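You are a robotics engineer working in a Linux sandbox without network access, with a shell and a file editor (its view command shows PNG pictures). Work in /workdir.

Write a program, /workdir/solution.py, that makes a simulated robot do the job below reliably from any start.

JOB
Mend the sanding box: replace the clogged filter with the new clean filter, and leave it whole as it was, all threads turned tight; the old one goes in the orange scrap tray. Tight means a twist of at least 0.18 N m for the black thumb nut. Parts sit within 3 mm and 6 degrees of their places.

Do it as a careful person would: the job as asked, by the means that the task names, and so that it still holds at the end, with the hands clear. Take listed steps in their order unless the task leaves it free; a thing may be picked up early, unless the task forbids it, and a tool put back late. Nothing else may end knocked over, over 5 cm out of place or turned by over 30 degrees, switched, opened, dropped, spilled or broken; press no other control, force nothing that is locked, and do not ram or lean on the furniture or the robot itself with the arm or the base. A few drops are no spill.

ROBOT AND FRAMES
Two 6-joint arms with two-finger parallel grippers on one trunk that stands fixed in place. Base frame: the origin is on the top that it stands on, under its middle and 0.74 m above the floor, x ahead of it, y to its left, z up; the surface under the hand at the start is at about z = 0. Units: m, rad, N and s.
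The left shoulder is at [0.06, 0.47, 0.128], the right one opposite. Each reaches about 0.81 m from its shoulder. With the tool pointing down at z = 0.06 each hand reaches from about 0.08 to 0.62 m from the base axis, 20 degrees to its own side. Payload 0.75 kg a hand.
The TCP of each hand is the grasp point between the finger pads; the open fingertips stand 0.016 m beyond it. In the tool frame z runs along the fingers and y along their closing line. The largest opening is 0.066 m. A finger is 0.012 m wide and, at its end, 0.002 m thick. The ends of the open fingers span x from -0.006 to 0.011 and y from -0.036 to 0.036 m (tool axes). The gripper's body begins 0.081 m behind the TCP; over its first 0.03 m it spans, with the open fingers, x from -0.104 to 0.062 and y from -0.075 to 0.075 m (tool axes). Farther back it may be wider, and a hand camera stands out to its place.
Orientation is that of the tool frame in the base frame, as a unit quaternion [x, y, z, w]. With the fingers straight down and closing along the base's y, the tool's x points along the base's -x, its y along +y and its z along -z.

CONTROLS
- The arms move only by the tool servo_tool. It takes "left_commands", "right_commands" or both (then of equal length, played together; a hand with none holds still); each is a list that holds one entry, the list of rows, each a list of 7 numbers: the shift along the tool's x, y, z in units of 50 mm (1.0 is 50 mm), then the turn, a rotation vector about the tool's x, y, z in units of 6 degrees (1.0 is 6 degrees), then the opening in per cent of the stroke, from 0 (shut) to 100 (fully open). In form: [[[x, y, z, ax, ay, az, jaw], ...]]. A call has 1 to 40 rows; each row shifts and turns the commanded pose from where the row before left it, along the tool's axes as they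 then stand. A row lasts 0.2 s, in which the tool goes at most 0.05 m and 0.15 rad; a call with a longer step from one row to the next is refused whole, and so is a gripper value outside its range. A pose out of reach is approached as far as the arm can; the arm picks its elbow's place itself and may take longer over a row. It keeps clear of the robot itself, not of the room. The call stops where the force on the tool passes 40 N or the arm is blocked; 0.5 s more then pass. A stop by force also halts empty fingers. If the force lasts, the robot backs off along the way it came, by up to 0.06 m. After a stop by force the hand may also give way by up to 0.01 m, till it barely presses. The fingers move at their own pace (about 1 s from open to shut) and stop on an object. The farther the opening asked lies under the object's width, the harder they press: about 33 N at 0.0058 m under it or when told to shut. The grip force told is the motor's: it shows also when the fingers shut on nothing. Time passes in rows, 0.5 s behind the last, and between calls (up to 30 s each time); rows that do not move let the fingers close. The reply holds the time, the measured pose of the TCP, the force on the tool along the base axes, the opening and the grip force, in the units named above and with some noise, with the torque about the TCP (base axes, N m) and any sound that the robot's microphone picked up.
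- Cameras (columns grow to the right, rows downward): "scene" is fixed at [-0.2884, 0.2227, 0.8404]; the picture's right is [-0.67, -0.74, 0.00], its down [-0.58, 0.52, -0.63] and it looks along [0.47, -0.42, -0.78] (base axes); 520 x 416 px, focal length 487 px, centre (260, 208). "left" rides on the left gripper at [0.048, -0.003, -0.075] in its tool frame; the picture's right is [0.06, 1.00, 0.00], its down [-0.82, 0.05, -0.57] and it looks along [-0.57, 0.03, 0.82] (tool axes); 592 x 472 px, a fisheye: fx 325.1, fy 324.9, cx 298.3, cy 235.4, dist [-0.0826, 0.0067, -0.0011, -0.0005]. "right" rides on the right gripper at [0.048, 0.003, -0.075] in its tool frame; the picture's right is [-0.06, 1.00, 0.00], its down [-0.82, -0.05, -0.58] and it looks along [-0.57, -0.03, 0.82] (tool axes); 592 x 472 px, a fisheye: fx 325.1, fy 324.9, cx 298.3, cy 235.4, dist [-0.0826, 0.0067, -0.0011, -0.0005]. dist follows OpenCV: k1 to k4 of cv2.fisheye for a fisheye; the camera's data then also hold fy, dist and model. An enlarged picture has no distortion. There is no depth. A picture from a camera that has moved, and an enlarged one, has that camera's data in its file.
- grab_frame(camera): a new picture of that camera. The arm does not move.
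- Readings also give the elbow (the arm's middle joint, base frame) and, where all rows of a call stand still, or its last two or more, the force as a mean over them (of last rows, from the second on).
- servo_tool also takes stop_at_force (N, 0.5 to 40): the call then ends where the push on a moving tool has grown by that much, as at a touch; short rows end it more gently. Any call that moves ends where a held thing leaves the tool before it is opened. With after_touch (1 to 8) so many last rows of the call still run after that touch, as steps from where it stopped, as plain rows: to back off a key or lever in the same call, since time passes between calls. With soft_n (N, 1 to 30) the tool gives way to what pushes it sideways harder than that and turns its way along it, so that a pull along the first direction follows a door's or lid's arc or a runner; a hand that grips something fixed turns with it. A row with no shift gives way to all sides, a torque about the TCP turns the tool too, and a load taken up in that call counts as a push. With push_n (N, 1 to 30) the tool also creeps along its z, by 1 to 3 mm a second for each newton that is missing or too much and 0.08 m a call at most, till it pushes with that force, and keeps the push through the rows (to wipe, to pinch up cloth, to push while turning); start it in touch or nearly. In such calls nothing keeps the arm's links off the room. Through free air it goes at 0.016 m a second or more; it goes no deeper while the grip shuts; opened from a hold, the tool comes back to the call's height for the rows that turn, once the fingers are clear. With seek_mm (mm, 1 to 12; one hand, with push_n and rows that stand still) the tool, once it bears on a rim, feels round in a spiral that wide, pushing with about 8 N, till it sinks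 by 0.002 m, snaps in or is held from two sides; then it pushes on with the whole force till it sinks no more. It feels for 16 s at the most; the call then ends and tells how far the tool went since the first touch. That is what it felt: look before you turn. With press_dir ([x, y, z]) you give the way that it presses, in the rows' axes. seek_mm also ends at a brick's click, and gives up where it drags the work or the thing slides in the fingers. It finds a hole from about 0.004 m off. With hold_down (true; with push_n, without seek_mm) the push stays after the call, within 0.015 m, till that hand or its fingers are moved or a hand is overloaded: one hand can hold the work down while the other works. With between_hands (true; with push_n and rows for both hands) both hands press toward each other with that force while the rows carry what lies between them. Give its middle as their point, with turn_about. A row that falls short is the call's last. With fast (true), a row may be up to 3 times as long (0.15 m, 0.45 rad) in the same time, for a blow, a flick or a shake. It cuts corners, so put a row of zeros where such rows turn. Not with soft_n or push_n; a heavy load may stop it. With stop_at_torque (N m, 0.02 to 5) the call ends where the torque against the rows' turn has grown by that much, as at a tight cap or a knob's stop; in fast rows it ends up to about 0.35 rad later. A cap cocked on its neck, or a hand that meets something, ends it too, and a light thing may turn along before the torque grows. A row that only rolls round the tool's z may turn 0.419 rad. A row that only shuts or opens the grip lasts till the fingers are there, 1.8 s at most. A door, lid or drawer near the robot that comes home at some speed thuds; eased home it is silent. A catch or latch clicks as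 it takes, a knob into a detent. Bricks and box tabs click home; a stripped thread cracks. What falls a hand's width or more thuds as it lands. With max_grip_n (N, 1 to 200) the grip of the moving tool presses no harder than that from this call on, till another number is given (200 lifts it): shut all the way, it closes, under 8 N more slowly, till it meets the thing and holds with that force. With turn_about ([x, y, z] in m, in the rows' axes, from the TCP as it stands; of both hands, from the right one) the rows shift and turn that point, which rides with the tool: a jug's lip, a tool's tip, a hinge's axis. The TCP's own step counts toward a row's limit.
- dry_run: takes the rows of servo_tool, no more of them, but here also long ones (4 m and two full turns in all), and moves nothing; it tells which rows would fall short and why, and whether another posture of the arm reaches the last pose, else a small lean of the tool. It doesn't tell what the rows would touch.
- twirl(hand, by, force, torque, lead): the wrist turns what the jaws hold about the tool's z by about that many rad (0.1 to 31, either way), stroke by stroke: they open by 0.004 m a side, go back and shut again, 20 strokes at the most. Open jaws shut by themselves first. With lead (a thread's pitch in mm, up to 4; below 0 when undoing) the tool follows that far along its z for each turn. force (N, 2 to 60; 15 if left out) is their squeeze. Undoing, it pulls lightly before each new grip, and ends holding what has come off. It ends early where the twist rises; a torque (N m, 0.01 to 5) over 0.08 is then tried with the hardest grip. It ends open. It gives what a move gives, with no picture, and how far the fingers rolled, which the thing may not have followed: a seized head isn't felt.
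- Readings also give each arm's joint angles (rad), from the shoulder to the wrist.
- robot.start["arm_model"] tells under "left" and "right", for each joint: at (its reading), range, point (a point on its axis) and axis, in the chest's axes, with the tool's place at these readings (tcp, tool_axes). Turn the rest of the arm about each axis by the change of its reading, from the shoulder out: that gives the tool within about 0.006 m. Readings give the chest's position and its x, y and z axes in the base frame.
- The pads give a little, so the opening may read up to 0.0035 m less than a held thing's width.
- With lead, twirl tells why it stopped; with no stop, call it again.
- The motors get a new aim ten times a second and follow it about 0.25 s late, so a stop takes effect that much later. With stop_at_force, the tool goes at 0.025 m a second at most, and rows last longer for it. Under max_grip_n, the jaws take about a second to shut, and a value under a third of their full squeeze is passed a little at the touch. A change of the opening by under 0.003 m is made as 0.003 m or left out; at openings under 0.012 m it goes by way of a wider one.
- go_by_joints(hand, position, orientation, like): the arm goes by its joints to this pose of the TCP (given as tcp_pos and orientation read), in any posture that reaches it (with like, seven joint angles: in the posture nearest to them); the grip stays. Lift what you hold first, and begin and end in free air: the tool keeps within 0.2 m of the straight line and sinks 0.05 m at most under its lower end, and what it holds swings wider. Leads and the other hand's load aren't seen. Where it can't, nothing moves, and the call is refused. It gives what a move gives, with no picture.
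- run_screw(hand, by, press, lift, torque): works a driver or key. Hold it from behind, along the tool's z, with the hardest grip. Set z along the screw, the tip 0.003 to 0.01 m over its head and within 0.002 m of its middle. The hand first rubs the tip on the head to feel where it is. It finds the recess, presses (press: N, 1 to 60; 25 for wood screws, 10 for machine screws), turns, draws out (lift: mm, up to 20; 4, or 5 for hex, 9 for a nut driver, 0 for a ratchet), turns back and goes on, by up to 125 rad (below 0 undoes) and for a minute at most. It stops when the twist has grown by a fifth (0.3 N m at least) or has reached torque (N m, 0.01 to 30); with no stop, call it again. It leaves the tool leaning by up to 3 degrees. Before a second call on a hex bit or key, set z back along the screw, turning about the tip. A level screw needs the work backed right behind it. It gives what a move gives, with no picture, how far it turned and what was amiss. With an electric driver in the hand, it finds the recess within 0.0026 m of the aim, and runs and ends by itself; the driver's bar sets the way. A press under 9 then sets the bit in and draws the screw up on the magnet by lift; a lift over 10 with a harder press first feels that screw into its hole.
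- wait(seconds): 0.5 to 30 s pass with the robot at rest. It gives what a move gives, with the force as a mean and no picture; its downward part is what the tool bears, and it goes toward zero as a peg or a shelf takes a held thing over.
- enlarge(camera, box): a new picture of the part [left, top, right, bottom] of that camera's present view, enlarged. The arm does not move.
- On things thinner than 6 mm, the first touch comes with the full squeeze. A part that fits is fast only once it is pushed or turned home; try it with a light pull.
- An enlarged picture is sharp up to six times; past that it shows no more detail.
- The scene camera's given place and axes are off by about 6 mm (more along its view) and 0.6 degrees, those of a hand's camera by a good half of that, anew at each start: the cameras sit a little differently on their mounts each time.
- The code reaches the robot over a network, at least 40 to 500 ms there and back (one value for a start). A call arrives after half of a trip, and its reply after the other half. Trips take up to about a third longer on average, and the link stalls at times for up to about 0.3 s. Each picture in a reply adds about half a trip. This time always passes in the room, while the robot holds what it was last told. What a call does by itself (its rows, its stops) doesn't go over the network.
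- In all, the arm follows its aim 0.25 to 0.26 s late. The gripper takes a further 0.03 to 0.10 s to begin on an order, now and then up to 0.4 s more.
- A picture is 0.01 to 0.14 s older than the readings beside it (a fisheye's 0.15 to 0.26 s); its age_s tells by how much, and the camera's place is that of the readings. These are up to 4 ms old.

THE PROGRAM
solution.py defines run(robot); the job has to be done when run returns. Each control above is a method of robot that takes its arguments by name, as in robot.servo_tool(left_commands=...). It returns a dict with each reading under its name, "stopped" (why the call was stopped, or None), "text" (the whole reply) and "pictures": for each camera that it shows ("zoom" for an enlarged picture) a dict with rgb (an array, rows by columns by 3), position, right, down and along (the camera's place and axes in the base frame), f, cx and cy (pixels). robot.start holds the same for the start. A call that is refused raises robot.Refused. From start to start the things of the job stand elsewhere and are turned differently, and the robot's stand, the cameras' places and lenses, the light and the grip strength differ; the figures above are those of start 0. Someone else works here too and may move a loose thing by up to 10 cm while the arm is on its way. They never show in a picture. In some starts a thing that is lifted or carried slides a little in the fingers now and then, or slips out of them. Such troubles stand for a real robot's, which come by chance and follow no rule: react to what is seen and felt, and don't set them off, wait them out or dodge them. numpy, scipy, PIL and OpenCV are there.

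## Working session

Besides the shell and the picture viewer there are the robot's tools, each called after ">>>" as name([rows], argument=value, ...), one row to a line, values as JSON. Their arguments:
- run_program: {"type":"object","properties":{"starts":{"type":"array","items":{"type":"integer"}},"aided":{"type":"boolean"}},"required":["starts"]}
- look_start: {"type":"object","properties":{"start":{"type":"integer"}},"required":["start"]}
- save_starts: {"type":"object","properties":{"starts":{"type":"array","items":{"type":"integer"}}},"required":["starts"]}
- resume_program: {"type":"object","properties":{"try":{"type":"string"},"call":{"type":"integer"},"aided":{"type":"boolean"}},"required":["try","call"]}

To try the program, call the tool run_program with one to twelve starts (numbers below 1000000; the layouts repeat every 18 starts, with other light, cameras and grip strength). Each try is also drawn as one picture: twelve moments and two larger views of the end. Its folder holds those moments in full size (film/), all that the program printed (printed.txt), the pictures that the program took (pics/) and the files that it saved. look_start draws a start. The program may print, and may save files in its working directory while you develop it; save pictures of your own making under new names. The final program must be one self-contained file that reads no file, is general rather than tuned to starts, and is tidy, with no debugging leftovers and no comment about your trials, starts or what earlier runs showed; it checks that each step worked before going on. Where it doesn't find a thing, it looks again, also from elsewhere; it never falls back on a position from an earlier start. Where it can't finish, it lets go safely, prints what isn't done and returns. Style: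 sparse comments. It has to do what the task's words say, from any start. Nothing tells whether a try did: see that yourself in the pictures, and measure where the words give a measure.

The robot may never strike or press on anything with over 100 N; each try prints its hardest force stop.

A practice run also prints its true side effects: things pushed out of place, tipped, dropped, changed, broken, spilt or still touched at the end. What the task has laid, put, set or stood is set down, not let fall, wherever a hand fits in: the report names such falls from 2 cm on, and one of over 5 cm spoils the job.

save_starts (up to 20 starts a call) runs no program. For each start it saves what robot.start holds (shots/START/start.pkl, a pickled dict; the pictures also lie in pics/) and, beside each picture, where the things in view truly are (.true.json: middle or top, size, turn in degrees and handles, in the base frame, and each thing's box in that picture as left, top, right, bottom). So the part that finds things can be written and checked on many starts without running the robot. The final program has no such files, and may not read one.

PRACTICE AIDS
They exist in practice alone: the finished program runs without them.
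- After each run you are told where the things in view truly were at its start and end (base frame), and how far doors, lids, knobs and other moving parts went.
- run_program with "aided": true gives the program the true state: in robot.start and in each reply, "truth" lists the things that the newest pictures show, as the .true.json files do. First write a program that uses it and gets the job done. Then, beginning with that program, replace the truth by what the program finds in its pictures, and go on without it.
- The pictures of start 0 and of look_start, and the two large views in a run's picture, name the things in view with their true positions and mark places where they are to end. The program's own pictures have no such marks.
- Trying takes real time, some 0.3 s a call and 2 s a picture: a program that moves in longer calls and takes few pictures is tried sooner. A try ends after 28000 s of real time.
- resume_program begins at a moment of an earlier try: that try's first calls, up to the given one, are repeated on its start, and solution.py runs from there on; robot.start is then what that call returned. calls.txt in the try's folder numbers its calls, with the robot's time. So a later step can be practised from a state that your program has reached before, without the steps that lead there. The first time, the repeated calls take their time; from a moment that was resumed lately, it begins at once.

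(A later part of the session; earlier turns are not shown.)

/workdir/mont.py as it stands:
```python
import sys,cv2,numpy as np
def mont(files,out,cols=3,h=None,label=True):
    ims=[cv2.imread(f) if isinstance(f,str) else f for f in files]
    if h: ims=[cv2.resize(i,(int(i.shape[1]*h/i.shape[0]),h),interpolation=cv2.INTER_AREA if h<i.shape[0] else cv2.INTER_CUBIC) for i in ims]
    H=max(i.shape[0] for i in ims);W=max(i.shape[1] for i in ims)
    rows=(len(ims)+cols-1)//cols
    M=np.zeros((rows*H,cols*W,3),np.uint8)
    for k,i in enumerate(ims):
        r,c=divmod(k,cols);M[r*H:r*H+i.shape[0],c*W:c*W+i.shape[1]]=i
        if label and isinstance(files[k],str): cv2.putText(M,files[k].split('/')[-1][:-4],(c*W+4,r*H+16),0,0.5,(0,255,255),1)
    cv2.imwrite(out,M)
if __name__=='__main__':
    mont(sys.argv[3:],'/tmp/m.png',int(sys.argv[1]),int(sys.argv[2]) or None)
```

>>> run_program(starts=[0,4,14])

```text
start 0: the program ran to its end; ended at 79 s after 68 calls; force stops 0; side effects: none; picture: runs/005_start0/film.png
truly, at the start (base frame, m): clean filter middle [0.106, -0.282, 0.03], turned -99.0 degrees; slatted grille middle [0.16, -0.045, 0.095], turned -90.0 degrees; black thumb nut middle [0.16, 0.033, 0.094], turned -90.0 degrees; black thumb nut middle [0.16, -0.123, 0.094], turned -90.0 degrees; clogged filter middle [0.16, -0.045, 0.062], turned -90.0 degrees; scrap tray top [0.185, 0.155, 0.014], turned -90.0 degrees; sanding box middle [0.175, -0.045, 0.056], turned -90.0 degrees; repair board middle [0.21, -0.045, 0.005], turned -90.0 degrees; orange scrap tray middle [0.185, 0.155, 0.023], turned -90.0 degrees; sanding box leaflet middle [0.532, -0.03, 0.133], turned -78.0 degrees
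truly, at the end (base frame, m): clean filter middle [0.106, -0.282, 0.03], turned -99.0 degrees; slatted grille middle [0.16, -0.045, 0.095], turned -90.0 degrees; black thumb nut middle [0.16, 0.033, 0.094], turned -90.0 degrees; black thumb nut middle [0.16, -0.123, 0.094], turned -90.0 degrees; clogged filter middle [0.16, -0.045, 0.062], turned -90.0 degrees; scrap tray top [0.185, 0.155, 0.014], turned -90.0 degrees; orange scrap tray middle [0.185, 0.155, 0.023], turned -90.0 degrees; sanding box middle [0.175, -0.045, 0.056], turned -90.0 degrees; repair board middle [0.21, -0.045, 0.005], turned -90.0 degrees; sanding box leaflet middle [0.532, -0.03, 0.133], turned -78.0 degrees; folded blue t-shirt middle [0.31, 0.653, 0.031], turned -89.0 degrees; folded blue t-shirt middle [0.313, 0.657, 0.01], turned -91.0 degrees
3, -0.08, 0.04] op 0.0655 0.0 
go right t 40.9 cmd [ 0.27 -0.3   0.26] err mm [ 4.3  0.4 -1.9] deg [-0.34  0.11  0.  ] F [1.6, 2.3, 0.7] M [0.09, -0.12, 0.0] op 0.0659 0.0 
go right t 43.5 cmd [ 0.27 -0.34  0.12] err mm [-0.3  1.2  3.8] deg [ 0.22 -1.01 -0.18] F [-0.1, -0.1, 1.8] M [-0.06, 0.11, -0.02] op 0.0659 0.0 
go right t 44.9 cmd [ 0.27 -0.34  0.12] err mm [-0.5  1.1  3.5] deg [ 0.2  -0.89 -0.18] F [-0.9, 0.3, 1.4] M [-0.03, 0.1, -0.02] op 0.0659 0.0 
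go right t 46.8 cmd [ 0.27 -0.34  0.12] err mm [-0.7  1.   2.7] deg [ 0.17 -0.78 -0.18] F [-0.9, 0.2, 0.9] M [0.02, 0.0, -0.03] op 0.046 0.0 
go right t 48.9 cmd [ 0.27 -0.34  0.12] err mm [0.1 0.4 2.5] deg [ 0.2  -0.89 -0.18] F [0.4, 0.4, 1.6] M [-0.08, 0.11, -0.01] op 0.0279 0.1 
go right t 51.0 cmd [ 0.27 -0.34  0.12] err mm [-0.1  0.4  2.4] deg [ 0.17 -0.78 -0.18] F [-1.3, -0.9, -0.2] M [0.06, -0.08, 0.02] op 0.008 0.1 
go right t 53.5 cmd [ 0.22 -0.25  0.22] err mm [ 1.2 -3.1 -0.6] deg [ 0.   -0.69  0.23] F [-0.7, -2.9, -1.7] M [0.1, -0.07, 0.03] op 0.0659 0.1 
go right t 55.7 cmd [ 0.17 -0.28  0.16] err mm [ 3.6  0.4 -2.5] deg [-0.69 -0.34 -0.11] F [1.7, 2.7, 0.4] M [-0.11, 0.12, 0.03] op 0.0659 0.1 
go right t 57.2 cmd [ 0.17 -0.28  0.22] err mm [ 1.5  0.7 -8.6] deg [-0.92 -0.23  0.  ] F [1.5, 0.2, -1.8] M [0.1, -0.02, 0.02] op 0.0659 0.2 
go right t 61.2 cmd [ 0.16  -0.045  0.25 ] err mm [-0.1 -0.5 -3.2] deg [-0.32 -0.97 -0.49] F [-0.9, -5.1, -2.3] M [0.14, 0.01, 0.0] op 0.0659 0.1 
go right t 63.9 cmd [ 0.16  -0.123  0.16 ] err mm [ 1.   1.6 -8.9] deg [-1.7  -0.57 -0.32] F [1.8, 4.5, 0.9] M [-0.13, 0.04, -0.03] op 0.0659 0.0 
go right t 66.2 cmd [ 0.16  -0.123  0.16 ] err mm [ 2.   1.  -9.7] deg [-1.66 -0.56  0.41] F [1.3, 3.6, 0.9] M [-0.14, 0.01, 0.04] op 0.0659 0.1 
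go right t 68.6 cmd [ 0.16  -0.123  0.16 ] err mm [ 1.9  0.6 -9.5] deg [-1.6  -0.67  0.38] F [1.4, 3.3, -0.2] M [-0.03, -0.01, 0.0] op 0.0659 0.0 
go right t 70.9 cmd [ 0.16  -0.123  0.16 ] err mm [  1.6   0.5 -10.2] deg [-1.49 -0.46  0.11] F [1.3, 2.8, -0.1] M [-0.09, 0.04, 0.03] op 0.0659 0.1 
go right t 73.2 cmd [ 0.16  -0.123  0.16 ] err mm [  1.3   0.4 -10. ] deg [-1.49 -0.67  0.31] F [0.8, 2.9, 0.5] M [-0.08, -0.01, 0.04] op 0.0659 0.1 
go right t 75.6 cmd [ 0.17  -0.075  0.22 ] err mm [ 1.6 -1.2 -2.6] deg [-0.34 -0.8  -0.34] F [-1.9, -3.1, -1.7] M [0.06, -0.1, -0.02] op 0.0659 0.1 
go right t 79.1 cmd [ 0.27 -0.3   0.26] err mm [ 2.8  3.6 -3.9] deg [-0.57 -0.11 -0.11] F [2.1, 2.8, 1.2] M [0.09, -0.1, 0.02] op 0.0659 0.0

start 4: the program ran to its end; ended at 89 s after 68 calls; force stops 0; side effects: none; picture: runs/005_start4/film.png
truly, at the start (base frame, m): clean filter middle [0.124, -0.289, 0.03], turned -55.0 degrees; slatted grille middle [0.16, -0.045, 0.095], turned -90.0 degrees; black thumb nut middle [0.16, 0.033, 0.094], turned -90.0 degrees; black thumb nut middle [0.16, -0.123, 0.094], turned -90.0 degrees; clogged filter middle [0.16, -0.045, 0.062], turned -90.0 degrees; scrap tray top [0.185, 0.155, 0.014], turned -90.0 degrees; sanding box leaflet middle [0.498, -0.077, 0.133], turned -88.0 degrees; sanding box middle [0.175, -0.045, 0.056], turned -90.0 degrees; repair board middle [0.21, -0.045, 0.005], turned -90.0 degrees; orange scrap tray middle [0.185, 0.155, 0.023], turned -90.0 degrees
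truly, at the end (base frame, m): clean filter middle [0.124, -0.289, 0.03], turned -55.0 degrees; slatted grille middle [0.16, -0.045, 0.095], turned -90.0 degrees; black thumb nut middle [0.16, 0.033, 0.094], turned -90.0 degrees; black thumb nut middle [0.16, -0.123, 0.094], turned -90.0 degrees; clogged filter middle [0.16, -0.045, 0.062], turned -90.0 degrees; scrap tray top [0.185, 0.155, 0.014], turned -90.0 degrees; orange scrap tray middle [0.185, 0.155, 0.023], turned -90.0 degrees; sanding box middle [0.175, -0.045, 0.056], turned -90.0 degrees; sanding box leaflet middle [0.498, -0.077, 0.133], turned -88.0 degrees; repair board middle [0.21, -0.045, 0.005], turned -90.0 degrees; folded blue t-shirt middle [0.31, 0.653, 0.031], turned -89.0 degrees; folded blue t-shirt middle [0.313, 0.657, 0.01], turned -91.0 degrees
 F [3.2, -1.9, 1.1] M [-0.06, -0.13, 0.0] op 0.0657 0.1 
go right t 45.3 cmd [ 0.27 -0.3   0.26] err mm [ 3.2  1.9 -2.6] deg [-0.46  0.46  0.  ] F [3.5, 1.9, 1.6] M [0.08, -0.03, 0.02] op 0.066 0.0 
go right t 48.0 cmd [ 0.27 -0.34  0.12] err mm [1.6 0.1 4.2] deg [ 0.26 -0.65 -0.4 ] F [-0.9, 0.1, 1.7] M [-0.09, 0.09, 0.01] op 0.066 0.1 
go right t 49.6 cmd [ 0.27 -0.34  0.12] err mm [1.4 0.  3.9] deg [ 0.24 -0.53 -0.4 ] F [-0.9, 0.4, 1.9] M [-0.1, 0.08, 0.02] op 0.066 0.1 
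go right t 52.1 cmd [ 0.27 -0.34  0.12] err mm [ 1.4 -0.2  3.2] deg [ 0.21 -0.42 -0.4 ] F [-1.1, -0.9, 0.7] M [0.02, -0.03, -0.02] op 0.0459 0.0 
go right t 54.5 cmd [ 0.27 -0.34  0.12] err mm [ 1.1 -0.3  2.8] deg [ 0.19 -0.31 -0.4 ] F [0.2, 0.6, 2.0] M [-0.07, 0.06, 0.0] op 0.0279 0.0 
go right t 57.0 cmd [ 0.27 -0.34  0.12] err mm [ 0.9 -0.6  2.2] deg [ 0.19 -0.31 -0.4 ] F [0.0, 0.3, 1.4] M [-0.06, 0.1, -0.02] op 0.0081 0.0 
go right t 60.0 cmd [ 0.22 -0.25  0.22] err mm [-0.1 -2.2 -0.9] deg [ 0.11 -0.46  0.  ] F [0.1, -2.2, -2.2] M [0.13, -0.07, 0.01] op 0.066 0.0 
go right t 62.3 cmd [ 0.17 -0.28  0.16] err mm [ 1.3  1.1 -1.8] deg [-0.92 -0.11 -0.11] F [1.5, 2.1, 0.6] M [-0.08, 0.09, 0.0] op 0.066 0.1 
go right t 64.2 cmd [ 0.17 -0.28  0.22] err mm [ 0.4  0.6 -6.5] deg [-1.15  0.   -0.11] F [0.5, 1.4, -2.2] M [0.13, -0.03, -0.02] op 0.066 0.1 
go right t 68.3 cmd [ 0.16  -0.045  0.25 ] err mm [ 1.9 -0.3 -2. ] deg [-0.32 -0.65 -0.4 ] F [-1.3, -5.0, -1.6] M [0.16, -0.02, 0.01] op 0.066 0.1 
go right t 71.5 cmd [ 0.16  -0.123  0.16 ] err mm [ 0.6  0.8 -8.6] deg [-1.78 -0.32 -0.16] F [0.2, 4.3, 0.0] M [-0.13, 0.05, -0.02] op 0.066 0.1 
go right t 74.1 cmd [ 0.16  -0.123  0.16 ] err mm [ 0.7  0.6 -9.8] deg [-1.72 -0.46  0.51] F [0.4, 3.6, 0.9] M [-0.1, 0.03, 0.04] op 0.066 0.1 
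go right t 76.7 cmd [ 0.16  -0.123  0.16 ] err mm [ 0.7  0.4 -9.7] deg [-1.66 -0.44  0.02] F [0.9, 3.5, 0.0] M [-0.13, 0.04, 0.0] op 0.066 0.0 
go right t 79.3 cmd [ 0.16  -0.123  0.16 ] err mm [ 0.8  0.2 -9.5] deg [-1.72 -0.34  0.34] F [0.9, 3.0, 0.9] M [-0.1, 0.05, 0.01] op 0.066 0.0 
go right t 82.0 cmd [ 0.16  -0.123  0.16 ] err mm [ 0.7  0.2 -8.8] deg [-1.65 -0.39  0.31] F [-0.4, 1.3, -1.4] M [0.03, -0.04, 0.0] op 0.066 0.1 
go right t 84.6 cmd [ 0.17  -0.075  0.22 ] err mm [ 1.1 -1.6 -1.9] deg [-0.23 -0.69 -0.46] F [-0.8, -5.4, -1.7] M [0.12, -0.06, -0.02] op 0.066 0.1 
go right t 88.5 cmd [ 0.27 -0.3   0.26] err mm [ 2.6  4.2 -3. ] deg [-0.46  0.    0.  ] F [2.0, 1.5, 1.0] M [0.06, -0.1, 0.02] op 0.066 0.1

start 14: the program ran to its end; ended at 90 s after 68 calls; force stops 0; side effects: none; picture: runs/005_start14/film.png
truly, at the start (base frame, m): clean filter middle [0.199, -0.305, 0.03], turned -78.0 degrees; slatted grille middle [0.16, -0.045, 0.095], turned -90.0 degrees; black thumb nut middle [0.16, 0.033, 0.094], turned -90.0 degrees; black thumb nut middle [0.16, -0.123, 0.094], turned -90.0 degrees; clogged filter middle [0.16, -0.045, 0.062], turned -90.0 degrees; scrap tray top [0.185, 0.155, 0.014], turned -90.0 degrees; sanding box leaflet middle [0.512, -0.023, 0.133], turned -83.0 degrees; sanding box middle [0.175, -0.045, 0.056], turned -90.0 degrees; orange scrap tray middle [0.185, 0.155, 0.023], turned -90.0 degrees; repair board middle [0.21, -0.045, 0.005], turned -90.0 degrees
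truly, at the end (base frame, m): clean filter middle [0.199, -0.305, 0.03], turned -78.0 degrees; slatted grille middle [0.16, -0.045, 0.095], turned -90.0 degrees; black thumb nut middle [0.16, 0.033, 0.094], turned -90.0 degrees; black thumb nut middle [0.16, -0.123, 0.094], turned -90.0 degrees; clogged filter middle [0.16, -0.045, 0.062], turned -90.0 degrees; scrap tray top [0.185, 0.155, 0.014], turned -90.0 degrees; orange scrap tray middle [0.185, 0.155, 0.023], turned -90.0 degrees; sanding box middle [0.175, -0.045, 0.056], turned -90.0 degrees; repair board middle [0.21, -0.045, 0.005], turned -90.0 degrees; sanding box leaflet middle [0.512, -0.023, 0.133], turned -83.0 degrees; folded blue t-shirt middle [0.31, 0.653, 0.031], turned -89.0 degrees; folded blue t-shirt middle [0.313, 0.657, 0.01], turned -91.0 degrees
 -1.9, 1.9] M [-0.03, -0.09, 0.05] op 0.0659 0.0 
go right t 45.4 cmd [ 0.27 -0.3   0.26] err mm [ 2.   2.  -2.3] deg [-0.69  0.8   0.  ] F [3.3, 2.8, 2.8] M [-0.04, 0.09, 0.0] op 0.0659 0.1 
go right t 48.2 cmd [ 0.27 -0.34  0.12] err mm [0.9 0.1 3.2] deg [ 0.4  -0.73 -0.04] F [-0.7, 1.4, 1.5] M [-0.06, 0.09, 0.02] op 0.0659 0.0 
go right t 49.7 cmd [ 0.27 -0.34  0.12] err mm [0.7 0.  2.8] deg [ 0.37 -0.62 -0.04] F [0.1, -0.2, 1.6] M [-0.08, 0.07, 0.0] op 0.0659 0.0 
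go right t 52.2 cmd [ 0.27 -0.34  0.12] err mm [ 0.5 -0.5  2.3] deg [ 0.35 -0.51 -0.04] F [0.2, -0.3, 1.3] M [0.02, -0.01, 0.0] op 0.0461 0.1 
go right t 54.6 cmd [ 0.27 -0.34  0.12] err mm [ 0.3 -0.5  1.8] deg [ 0.32 -0.4  -0.04] F [-0.1, -0.2, 1.9] M [0.02, 0.0, 0.0] op 0.0281 0.0 
go right t 57.3 cmd [ 0.27 -0.34  0.12] err mm [ 0.4 -0.4  1.2] deg [ 0.35 -0.51 -0.04] F [0.9, 0.0, 0.3] M [-0.07, 0.07, 0.01] op 0.0079 0.1 
go right t 60.5 cmd [ 0.22 -0.25  0.22] err mm [-1.8 -2.9 -0.8] deg [ 0.   -0.23  0.11] F [-0.9, -1.7, -2.3] M [0.09, -0.04, 0.04] op 0.0659 0.1 
go right t 62.9 cmd [ 0.17 -0.28  0.16] err mm [ 1.1  1.5 -1.9] deg [-0.8   0.23 -0.11] F [2.8, 2.6, 0.4] M [-0.05, 0.1, -0.01] op 0.0659 0.1 
go right t 65.0 cmd [ 0.17 -0.28  0.22] err mm [-1.6 -1.3 -6.2] deg [-1.15  0.46 -0.11] F [1.5, 0.7, -1.7] M [0.07, -0.02, 0.0] op 0.0659 0.0 
go right t 69.1 cmd [ 0.16  -0.045  0.25 ] err mm [-1.1 -1.9 -1.2] deg [-0.32 -0.32 -0.32] F [-0.9, -4.7, -3.1] M [0.11, 0.0, -0.01] op 0.0659 0.1 
go right t 72.4 cmd [ 0.16  -0.123  0.16 ] err mm [ 0.1  2.2 -8.9] deg [-1.62  0.   -0.16] F [1.7, 5.0, 0.4] M [-0.08, 0.03, -0.02] op 0.0659 0.0 
go right t 75.1 cmd [ 0.16  -0.123  0.16 ] err mm [ 0.5  0.9 -8.9] deg [-1.69 -0.05  0.26] F [0.7, 3.9, 1.5] M [-0.1, 0.05, 0.03] op 0.0659 0.0 
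go right t 77.8 cmd [ 0.16  -0.123  0.16 ] err mm [ 0.4  0.7 -8.7] deg [-1.64 -0.08  0.27] F [1.0, 2.5, -0.5] M [-0.06, 0.03, 0.05] op 0.0659 0.0 
go right t 80.5 cmd [ 0.16  -0.123  0.16 ] err mm [ 0.5  0.8 -9. ] deg [-1.49 -0.11  0.11] F [2.3, 4.1, 0.3] M [-0.04, 0.01, 0.01] op 0.0659 0.0 
go right t 83.2 cmd [ 0.16  -0.123  0.16 ] err mm [ 0.4  0.8 -8.9] deg [-1.34 -0.12  0.34] F [1.0, 3.2, 0.7] M [-0.1, 0.0, 0.01] op 0.0659 0.0 
go right t 85.9 cmd [ 0.17  -0.075  0.22 ] err mm [-0.3 -3.2 -1.2] deg [-0.23 -0.46 -0.34] F [0.7, -1.5, -0.1] M [-0.02, -0.02, 0.0] op 0.0659 0.0 
go right t 90.0 cmd [ 0.27 -0.3   0.26] err mm [ 1.4  2.4 -3.9] deg [-0.46  0.46  0.  ] F [2.2, 2.5, 2.0] M [0.08, -0.03, 0.0] op 0.0659 0.0
```

```bash
cd /workdir; cat > dev/ld.py <<'E'
import pickle,numpy as np,cv2,sys
sys.path.insert(0,'/workdir');sys.path.insert(0,'/workdir/dev')
from mont import mont
np.set_printoptions(precision=4,suppress=True,linewidth=200)
def pics(run,n=None,tag=None):
    return [l for l in pickle.load(open(f'/workdir/runs/{run}/log.pkl','rb')) if l['k']=='pic' and (n is None or l['n']==n) and (tag is None or l['tag']==tag)]
def bgr(l): return np.ascontiguousarray(l['p']['rgb'][...,::-1])
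E
python3 - <<'E'
import sys;sys.path.insert(0,'/workdir/dev')
from ld import *
P=pics('005_start4','left','fingz');Q=pics('005_start0','left','fingz')
g=lambda i:((i/255.)**0.55*255).astype(np.uint8)
mont([g(bgr(P[0])),g(bgr(P[2])),g(bgr(P[3])),bgr(pics('005_start14','right','filterz')[0]),bgr(pics('005_start14','right','boxz')[0]),bgr(pics('005_start14','left','box0z')[0])],'/tmp/m.png',3)
for l in P[:1]+pics('005_start14','left','box0z'): print({k:v for k,v in l['p'].items() if k!='rgb'},l['p']['rgb'].shape)
E
```

```text
{'position': array([0.2256, 0.357 , 0.1965]), 'right': array([ 0.3667,  0.9303, -0.0113]), 'down': array([ 0.7522, -0.2893,  0.5921]), 'along': array([ 0.5475, -0.2256, -0.8058]), 'f': 497.2, 'cx': 291.5, 'cy': 237.2, 'age_s': 0.213} (592, 592, 3)
{'position': array([ 0.1187, -0.0047,  0.2964]), 'right': array([-0.1235,  0.9923, -0.01  ]), 'down': array([0.8065, 0.1062, 0.5816]), 'along': array([ 0.5782,  0.0637, -0.8134]), 'f': 351.9, 'cx': 291.4, 'cy': 499.0, 'age_s': 0.189} (592, 592, 3)
```

View /tmp/m.png

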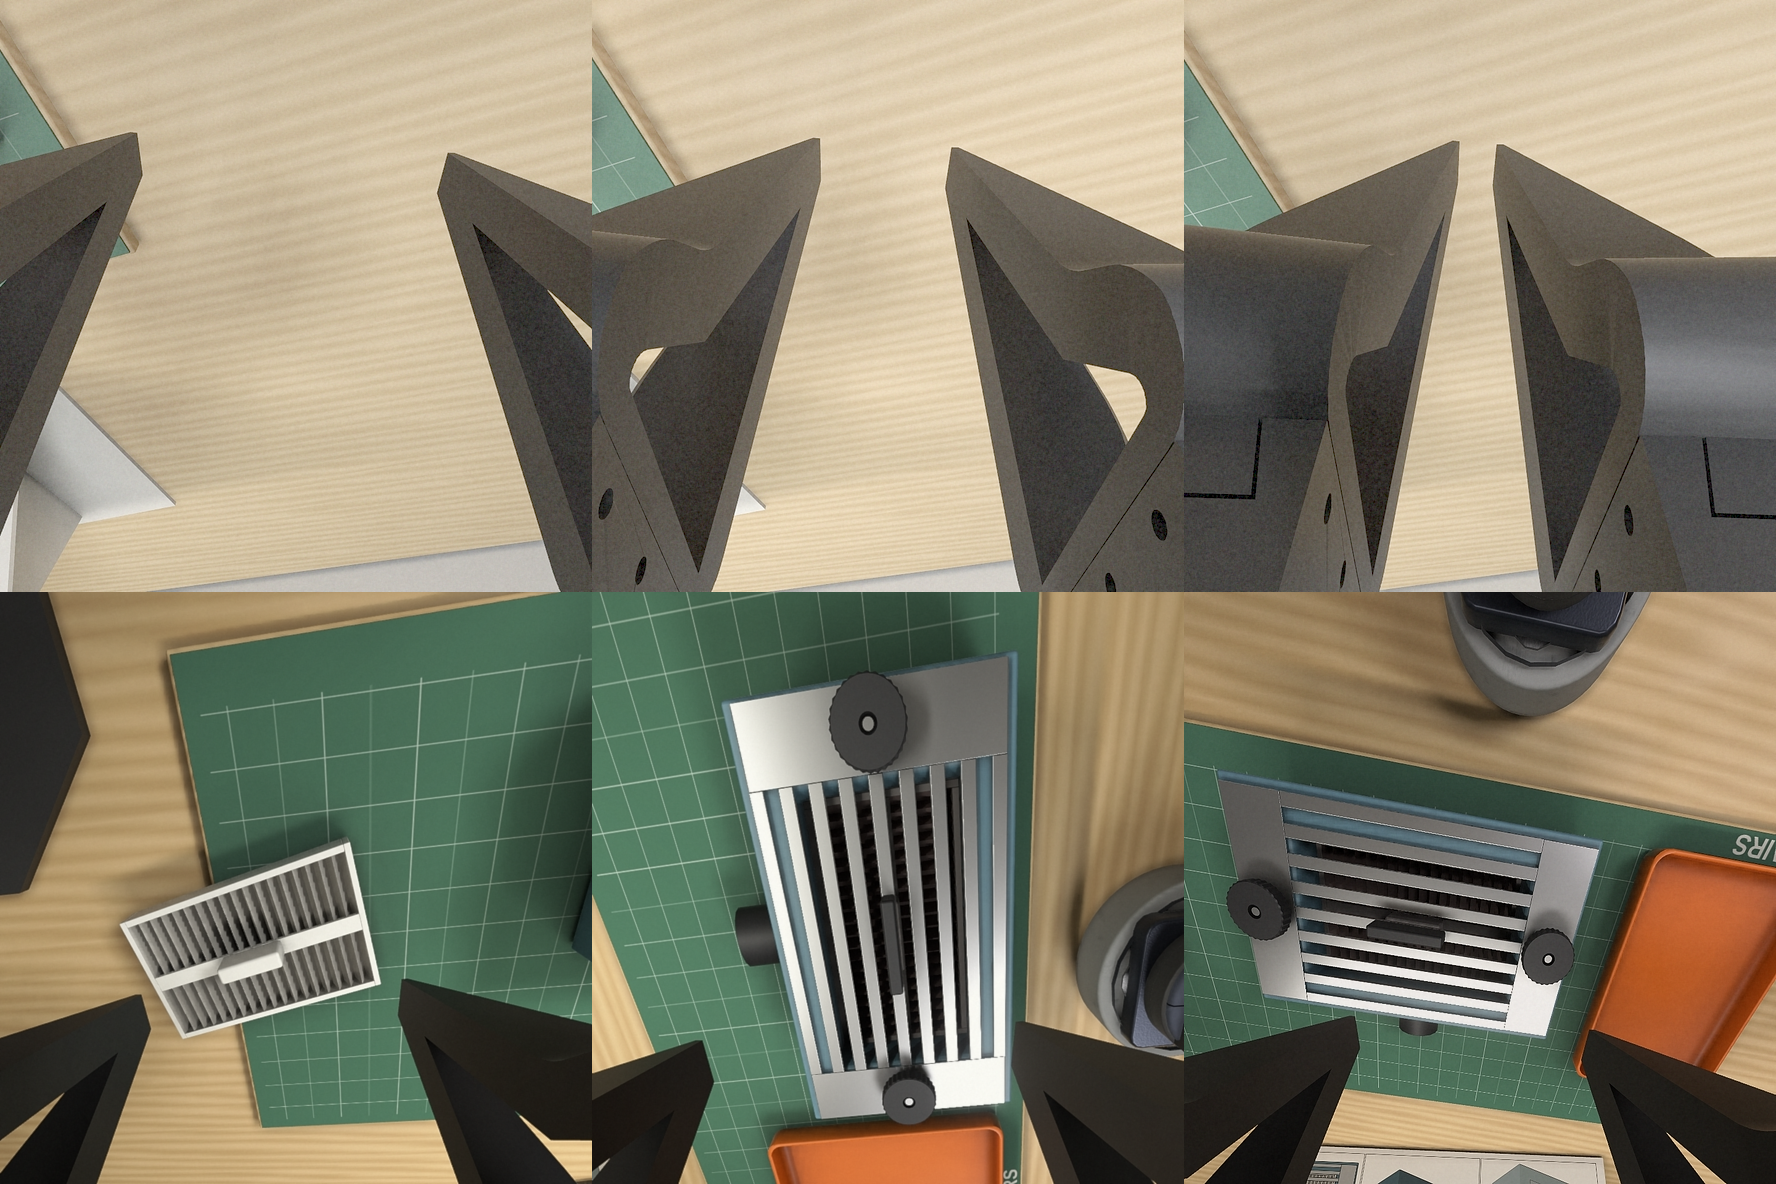

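```bash
cd /workdir; cat > dev/vis.py <<'E'
import numpy as np, cv2
from scipy.spatial.transform import Rotation as Rot
def pose(R=None,p=(0,0,0)):
    T=np.eye(4)
    if R is not None:T[:3,:3]=R
    T[:3,3]=p;return T
def inv(T): return pose(T[:3,:3].T,-T[:3,:3].T@T[:3,3])
def apply(T,P): return np.asarray(P)@T[:3,:3].T+T[:3,3]
def expo(v): return pose(Rot.from_rotvec(v[3:]).as_matrix(),v[:3])
def logo(T): return np.r_[T[:3,3],Rot.from_matrix(T[:3,:3]).as_rotvec()]
def flat(x,y,z,yaw): return pose(Rot.from_euler('z',yaw).as_matrix(),(x,y,z))
class View:
    def __init__(s,p):
        s.rgb=p['rgb'];s.h,s.w=s.rgb.shape[:2]
        s.f=np.array([p['f'],p.get('fy',p['f'])]);s.c=np.array([p['cx'],p['cy']])
        s.k=p['dist'] if p.get('model')=='fisheye' else None
        s.read=pose(Rot.from_matrix(np.array([p['right'],p['down'],p['along']]).T).as_matrix(),p['position'])
        s.img=cv2.GaussianBlur(s.rgb.astype(np.float32),(0,0),0.7)
    def project(s,P):
        if s.k is None: return P[...,:2]/np.maximum(P[...,2:],1e-3)*s.f+s.c
        r=np.hypot(P[...,0],P[...,1])+1e-9;t=np.minimum(np.arctan2(r,P[...,2]),1.5);t2=t*t
        d=t*(1+t2*(s.k[0]+t2*(s.k[1]+t2*(s.k[2]+t2*s.k[3]))))
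        return P[...,:2]*(d/r)[...,None]*s.f+s.c
    def rays(s,uv):
        m=(np.asarray(uv,float)-s.c)/s.f
        if s.k is None: return np.concatenate([m,np.ones_like(m[...,:1])],-1)
        d=np.linalg.norm(m,axis=-1)+1e-9;t=d.copy()
        for _ in range(12):
            t2=t*t;t=d/(1+t2*(s.k[0]+t2*(s.k[1]+t2*(s.k[2]+t2*s.k[3]))));t=np.minimum(t,1.5)
        return np.concatenate([m*(np.sin(t)/d)[...,None],np.cos(t)[...,None]],-1)
    def sample(s,uv,img=None):
        uv=uv.astype(np.float32)
        return cv2.remap(s.img if img is None else img,uv[...,0],uv[...,1],cv2.INTER_LINEAR,borderMode=cv2.BORDER_REPLICATE)
def rectify(v,C,T,x0,x1,y0,y1,res):
    X,Y=np.meshgrid(np.arange(x0,x1,res),np.arange(y0,y1,res));P=np.stack([X,-Y,0*X],-1)
    return v.sample(v.project(apply(inv(C)@T,P)),v.rgb)
E
python3 - <<'E'
import sys;sys.path.insert(0,'/workdir/dev')
from ld import *
from vis import *
from scipy.optimize import least_squares
out=[]
def pnp(v,P,uv,T):
    f=lambda x:(v.project(apply(inv(v.read@expo(x))@T,P))-uv).ravel()
    r=least_squares(f,np.zeros(6));print(r.x*[1e3,1e3,1e3,57.3,57.3,57.3],r.fun.round(1));return v.read@expo(r.x)
v=View(pics('005_start14','right','boxz')[0]['p']);T=flat(0.16,-0.045,0.087,-np.pi/2)
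P=np.array([[.092,.052,0],[.092,-.052,0],[-.092,-.052,0],[-.092,.052,0],[.078,0,.015],[-.078,0,.015]])
uv=np.array([[730,703],[1008,656],[1007,1101],[821,1118],[868,722],[909,1101]])-592.
C=pnp(v,P,uv,T)
out.append(rectify(v,C,T,-.11,.11,-.07,.07,0.0002)[...,::-1])
out.append(rectify(v,C,T@pose(p=[0,0,-0.077]),-.22,.22,-.2,.08,0.0004)[...,::-1])
v=View(pics('005_start14','right','filterz')[0]['p']);T=flat(0.199,-0.305,0.033,np.radians(-78))
P=np.array([[.059,.035,0],[.059,-.035,0],[-.059,-.035,0],[-.059,.035,0]])
uv=np.array([[184,1038],[120,923],[350,838],[381,985]])-[0,592.]
C=pnp(v,P,uv,T)
out.append(rectify(v,C,T,-.07,.07,-.045,.045,0.0002)[...,::-1])
mont(out[:2],'/tmp/a.png',1)
mont(out[2:],'/tmp/b.png',1)
E
```

```text
[  4.2834   7.8339 -10.8486   2.3653  -3.0182   1.8586] [ 0.3  0.5 -0.2 -0.8 -1.7  0.4  0.3  0.3  0.3 -0.1  0.7 -0. ]
[15.8976  8.5409 -6.437  -0.5953 -5.1644  0.3529] [-0.5 -0.  -0.1 -0.5 -0.8  1.   1.5 -0.6]
```

View /tmp/a.png

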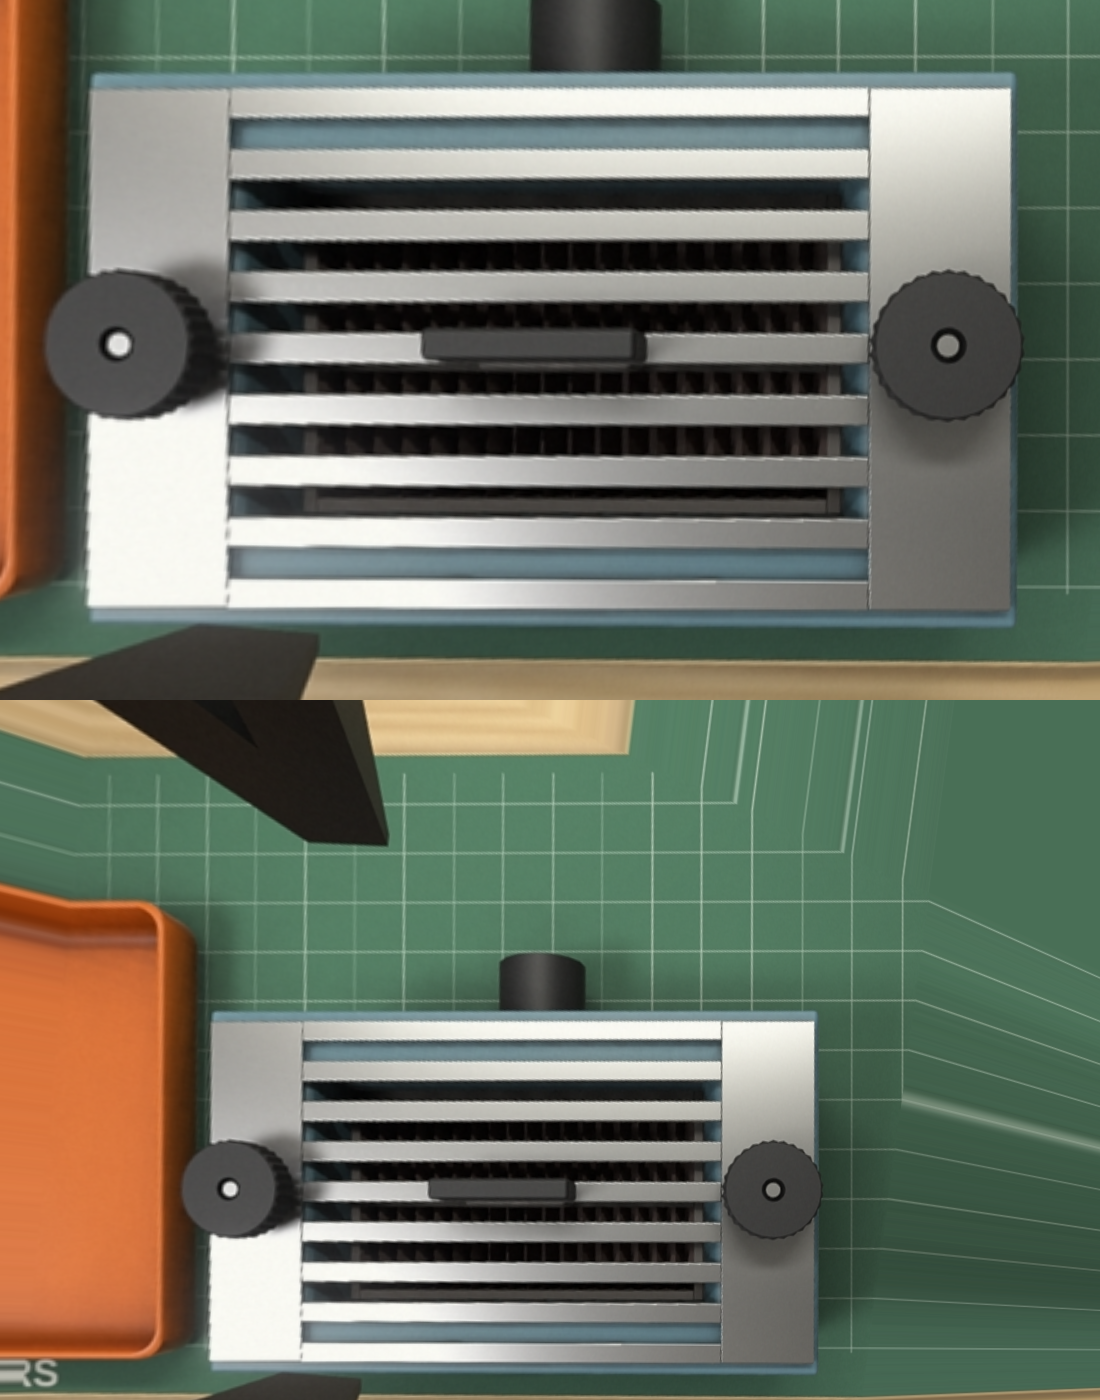

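View /tmp/b.png

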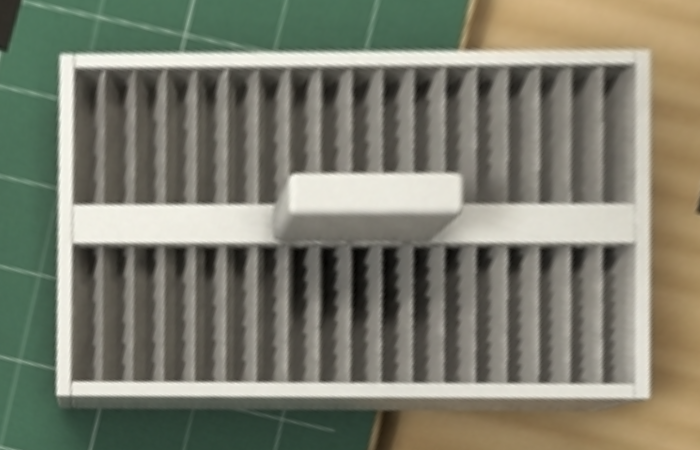

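```bash
cd /workdir; cat >> dev/vis.py <<'E'
def line(a,b,inward,sign=0,step=3.0,trim=1.0):
    a,b=np.array(a,float),np.array(b,float);L=np.linalg.norm(b-a);d=(b-a)/L
    t=np.linspace(trim,L-trim,max(2,int(round(L/step))))
    return np.array([[*((a+u*d)*1e-3),*d,*inward,sign] for u in t])
def across(v,T,E):
    """Image points of the edge samples and the unit normals that point to their inner side."""
    P=apply(T,E[:,:3]);uv=v.project(P)
    t=v.project(P+E[:,3:6]@T[:3,:3].T*1e-4)-uv
    n=np.c_[-t[:,1],t[:,0]]/(np.linalg.norm(t,axis=1)[:,None]+1e-12)
    i=v.project(P+E[:,6:9]@T[:3,:3].T*1e-4)-uv
    return uv,n*np.where((n*i).sum(1)<0,-1,1)[:,None]
def seek(v,uv,n,sign,reach):
    s=np.arange(-reach-1,reach+1.01,0.5);t=np.c_[-n[:,1],n[:,0]]
    base=uv[:,None]+n[:,None]*s[None,:,None]
    prof=sum(v.sample(base+t[:,None]*k) for k in (-1.2,0,1.2))/3
    g=prof[:,2:]-prof[:,:-2];s=s[1:-1]
    m=np.sqrt((g**2).mean(2));m=np.where(sign[:,None]==0,m,np.maximum(g.mean(2)*sign[:,None],0))
    peak=(m[:,1:-1]>=m[:,:-2])&(m[:,1:-1]>m[:,2:])
    k=(peak*np.sqrt(m[:,1:-1])*np.exp(-0.5*(s[1:-1]/reach)**2)).argmax(1)+1;i=np.arange(len(m))
    a,b,c=m[i,k-1],m[i,k],m[i,k+1]
    off=s[k]+0.25*(a-c)/np.minimum(a-2*b+c,-1e-6)*peak[i,k-1]
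    return off,b*peak[i,k-1]
def inside(v,uv,m=4):
    ok=(uv[:,0]>m)&(uv[:,0]<v.w-m)&(uv[:,1]>m)&(uv[:,1]<v.h-m)
    if v.k is not None: ok&=np.linalg.norm(uv-v.c,axis=1)<305
    return ok
def draw(v,uvs,k=2,gamma=1):
    im=cv2.resize((255*(v.rgb[...,::-1]/255.)**gamma).astype(np.uint8),None,fx=k,fy=k,interpolation=cv2.INTER_CUBIC)
    for uv,c in uvs:
        for p in uv: cv2.circle(im,tuple(int(x) for x in np.round(((p+.5)*k-.5)*8)),8,c,-1,cv2.LINE_AA,3)
    return im
E
cat > dev/fing.py <<'E'
import sys;sys.path.insert(0,'/workdir/dev')
from ld import *
from vis import *
from scipy.optimize import least_squares
def nominal(n):
    s=1 if n=='left' else -1
    al=np.array([-0.5736,0.0342*s,0.8184]);rt=np.array([0.0598*s,0.9982,0.0]);rt-=al*(al@rt);rt/=np.linalg.norm(rt);al/=np.linalg.norm(al)
    return pose(np.array([rt,np.cross(al,rt),al]).T,[0.048,-0.003*s,-0.075])
def fingers(g,op):
    a1,a2,b,c,d,t,y0,y1=g;E=[]
    for s in (1,-1):
        h=op*500+y0
        E+=[line((a1,s*h,16),(-a2,s*h,16),(0,s,0),-1,step=1.0,trim=1.2)[:99] if False else fl((a1,s*h,16),(-a2,s*h,16),(0,s,0),5,.2),
            fl((-a2,s*h,16),(-b,s*(h+y1),-34),(0,s,0),30,.04),
            fl((a1,s*(h+t),16),(c,s*(h+d),-14),(0,0,-1),24,.05)]
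    return np.vstack(E)
def fl(a,b,inw,n,tr):
    a,b=np.array(a,float),np.array(b,float);d=(b-a)/np.linalg.norm(b-a)
    return np.array([[*((a+u*(b-a))*1e-3),*d,*inw,-1] for u in np.linspace(tr,1-tr,n)])
if __name__=='__main__':
    g=[3,3,14,10,16,1.5,0,0]
    ims=[]
    for l in pics('005_start4','right','fingz')[::2]+pics('005_start14','right','fingz')[::2]:
        v=View(l['p']);E=fingers(g,l['op']);uv,n=across(v,inv(nominal(l['n'])),E)
        ims.append(draw(v,[(uv,(0,0,255))],1,0.6))
    mont(ims,'/tmp/m.png',2)
    d=pickle.load(open('/workdir/shots/0/start.pkl','rb'))
    for n in ('left','right'):
        A=[]
        for l in pics('005_start4',n)+pics('005_start0',n)+pics('005_start14',n):A.append(logo(inv(nominal(n))@inv(l['T'])@View(l['p']).read))
        print(np.median(A,0),np.std(A,0))
E
python3 dev/fing.py
```

```text
[ 0.0004 -0.0005  0.0011 -0.0007 -0.0006 -0.0005] [0.0003 0.0002 0.0008 0.001  0.0013 0.0009]
[-0.0001 -0.0006  0.0006 -0.0002 -0.0006 -0.0004] [0.0003 0.0002 0.0008 0.0008 0.0013 0.001 ]
```

View /tmp/m.png

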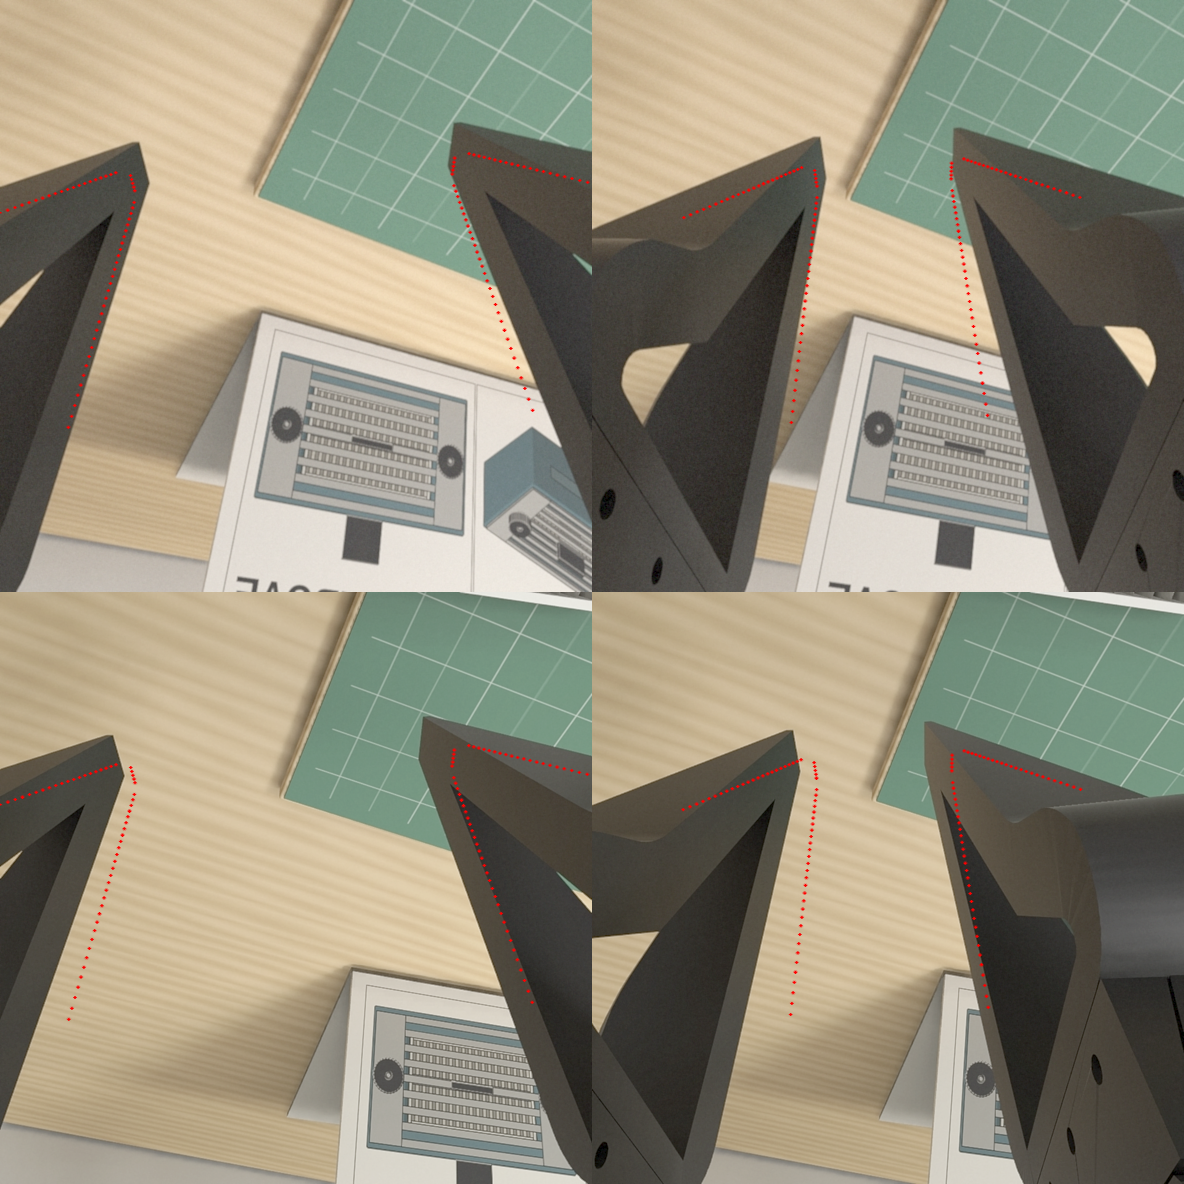

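```bash
cd /workdir; cat > dev/fing2.py <<'E'
from fing import *
from scipy.sparse import lil_matrix
sets=[]
for r in ('005_start0','005_start4','005_start14'):
    for n in ('left','right'):
        sets.append((n,[(View(l['p']),l['op']) for l in pics(r,n,'fingz')[:3]+pics(r,n,'fing')[:3]]))
for s in range(18):
    if s in (0,4,14): continue
    d=pickle.load(open(f'/workdir/shots/{s}/start.pkl','rb'))
    for n in ('left','right'): sets.append((n,[(View(d['pictures'][n]),d[n+'_opening'])]))
def seekd(v,uv,n,reach):
    s=np.arange(-reach,reach+.1,1.0);prof=v.sample(uv[:,None]+n[:,None]*s[None,:,None]).max(2)
    br=prof>75
    k=len(s)-1-np.argmax(br[:,::-1],1);ok=br.any(1)&~br[:,-1]
    return s[k]+.5,ok*30.
g=np.array([5,2,18,14,20,1.2,0,1.5]);X=np.zeros((len(sets),6));o=np.zeros(4)
def cam(i,X): return nominal(sets[i][0])@expo(X[i])
def proj(v,T,P,o): return v.project(apply(T,P))+(o[:2] if v.k is None else 0)
for it,reach in enumerate([40,25,15,8,4,3,2]):
    M=[]
    act=range(6) if it<2 else range(len(sets))
    for i in act:
        n,vs=sets[i]
        if i>=6 and it==2:
            v,op=vs[0];E=fingers(g,op)
            for rr in (28,20,12):
                uv,nn=across(v,inv(cam(i,X)),E);off,w=seekd(v,uv,nn,rr);tg=uv+nn*off[:,None];w=w>0
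                X[i]=least_squares(lambda x:np.r_[(((v.project(apply(inv(nominal(n)@expo(x)),E[:,:3]))-tg)*nn).sum(1)*w),x[:3]/.004,x[3:]/.002],X[i],loss='cauchy',x_scale=.003).x
        for v,op in vs:
            E=fingers(g,op);uv,nn=across(v,inv(cam(i,X)),E)
            off,w=seekd(v,uv,nn,reach*(1 if v.k is None else .6)) if reach>10 else seek(v,uv,nn,E[:,9],reach)
            M.append((i,v,op,uv+nn*off[:,None],nn,(w>8)&inside(v,uv)))
    def res(x):
        g=x[:8];o=x[8:10];X=x[10:].reshape(-1,6);r=[];cache={}
        for i,v,op,tg,nn,w in M:
            if op not in cache: cache[op]=fingers(g,op)
            r.append(((proj(v,inv(cam(i,X)),cache[op][:,:3],o)-tg)*nn).sum(1)*w*2)
        return np.concatenate(r+[(X/[.004,.004,.004,.005,.005,.005]).ravel()])
    x0=np.r_[g,o[:2],X.ravel()];N=len(fingers(g,0));S=lil_matrix((N*len(M)+X.size,len(x0)))
    for k,m in enumerate(M): S[k*N:k*N+N,:10]=1;S[k*N:k*N+N,10+6*m[0]:16+6*m[0]]=1
    for k in range(X.size):S[N*len(M)+k,10+k]=1
    S=S.tocsr();xs=np.r_[np.ones(10),np.ones(X.size)*.003];x=x0
    from scipy.optimize._numdiff import approx_derivative,group_columns
    grp=group_columns(S)
    for _ in range(5):
        r=res(x);J=approx_derivative(res,x,method='2-point',abs_step=1e-6,sparsity=(S,grp)).toarray();w=1/(1+(r/max(1,reach/4))**2);w[-X.size:]=1
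        x=x-np.linalg.solve(J.T@(J*w[:,None])+np.diag(1e-2/xs**2),J.T@(w*r))
    g=x[:8];o=x[8:10];X=x[10:].reshape(-1,6);r=res(x)[:-X.size]/2
    print(it,g,o,np.median(np.abs(r[r!=0])))
print((X*[1e3,1e3,1e3,57.3,57.3,57.3])[:12].round(2));print((X*[1e3,1e3,1e3,57.3,57.3,57.3]).std(0),(X*[1e3,1e3,1e3,57.3,57.3,57.3]).mean(0))
ims=[]
for i,k in ((0,0),(3,2),(5,1),(8,0),(9,0),(12,0)):
    v,op=sets[i][1][k];uv,_=across(v,inv(cam(i,X)),fingers(g,op));ims.append(draw(v,[(uv,(0,0,255))],1,.6))
mont(ims,'/tmp/m.png',3)
pickle.dump((g,X),open('/workdir/dev/fing.pkl','wb'))
E
cd dev; time python3 fing2.py
```

```text
0 [ 5.7016  4.1342 21.3156 12.1595 11.7441  1.9635  0.2938  5.0512] [0.6151 0.1042] 0.6799318500530975
1 [ 7.2428  2.5728 20.2053 13.559  13.829   1.6438  0.2715  4.8487] [ 0.6367 -0.0502] 0.5131728507906642
2 [ 8.2877  1.1993 19.0003 14.6332 14.2788  1.8856  0.276   4.7977] [ 0.6866 -0.2407] 0.4250631990130781
3 [ 8.7156  1.1293 19.3217 14.6894 15.1932  2.0406 -0.1021  5.0841] [0.7689 0.6703] 0.10695809202600004
4 [ 8.6778  1.1276 19.3521 14.6641 15.2413  2.1424 -0.1047  5.0975] [0.7623 0.665 ] 0.09789861135854608
5 [ 8.6775  1.1275 19.353  14.6613 15.2488  2.1425 -0.1049  5.0985] [0.7646 0.6634] 0.09793952633581748
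6 [ 8.6796  1.1271 19.3521 14.66   15.2539  2.1386 -0.1044  5.0974] [0.7667 0.6649] 0.09831880730622794
[[ 1.31  1.99 10.52 -0.22  0.35 -0.12]
 [ 2.51 -3.1   0.04  0.15 -0.5   0.07]
 [ 0.03  0.04 -8.07  0.    0.23 -0.4 ]
 [-0.53  2.23 -6.5   0.19 -0.28  0.17]
 [ 0.27 -1.3  -1.89 -0.28  0.59  0.06]
 [ 5.01  2.34 -8.07  0.22 -0.03  0.13]
 [-3.96 -0.63 -3.65  0.33  0.6  -0.1 ]
 [-4.65 -3.41  1.25  0.07 -0.18 -0.08]
 [-3.11 -0.87 -4.68  0.05  0.4   0.13]
 [ 2.69 -2.07  0.59 -0.5  -0.09 -0.11]
 [-1.44  0.17 -7.06  0.23  0.65 -0.45]
 [ 2.01  0.17 -0.33 -0.28 -0.2   0.05]]
[2.1185 1.6764 4.3328 0.2037 0.3333 0.2026] [-0.2259  0.0432 -0.1072 -0.018   0.1064  0.04  ]
real	0m8.276s
user	0m11.570s
sys	0m0.471s
```

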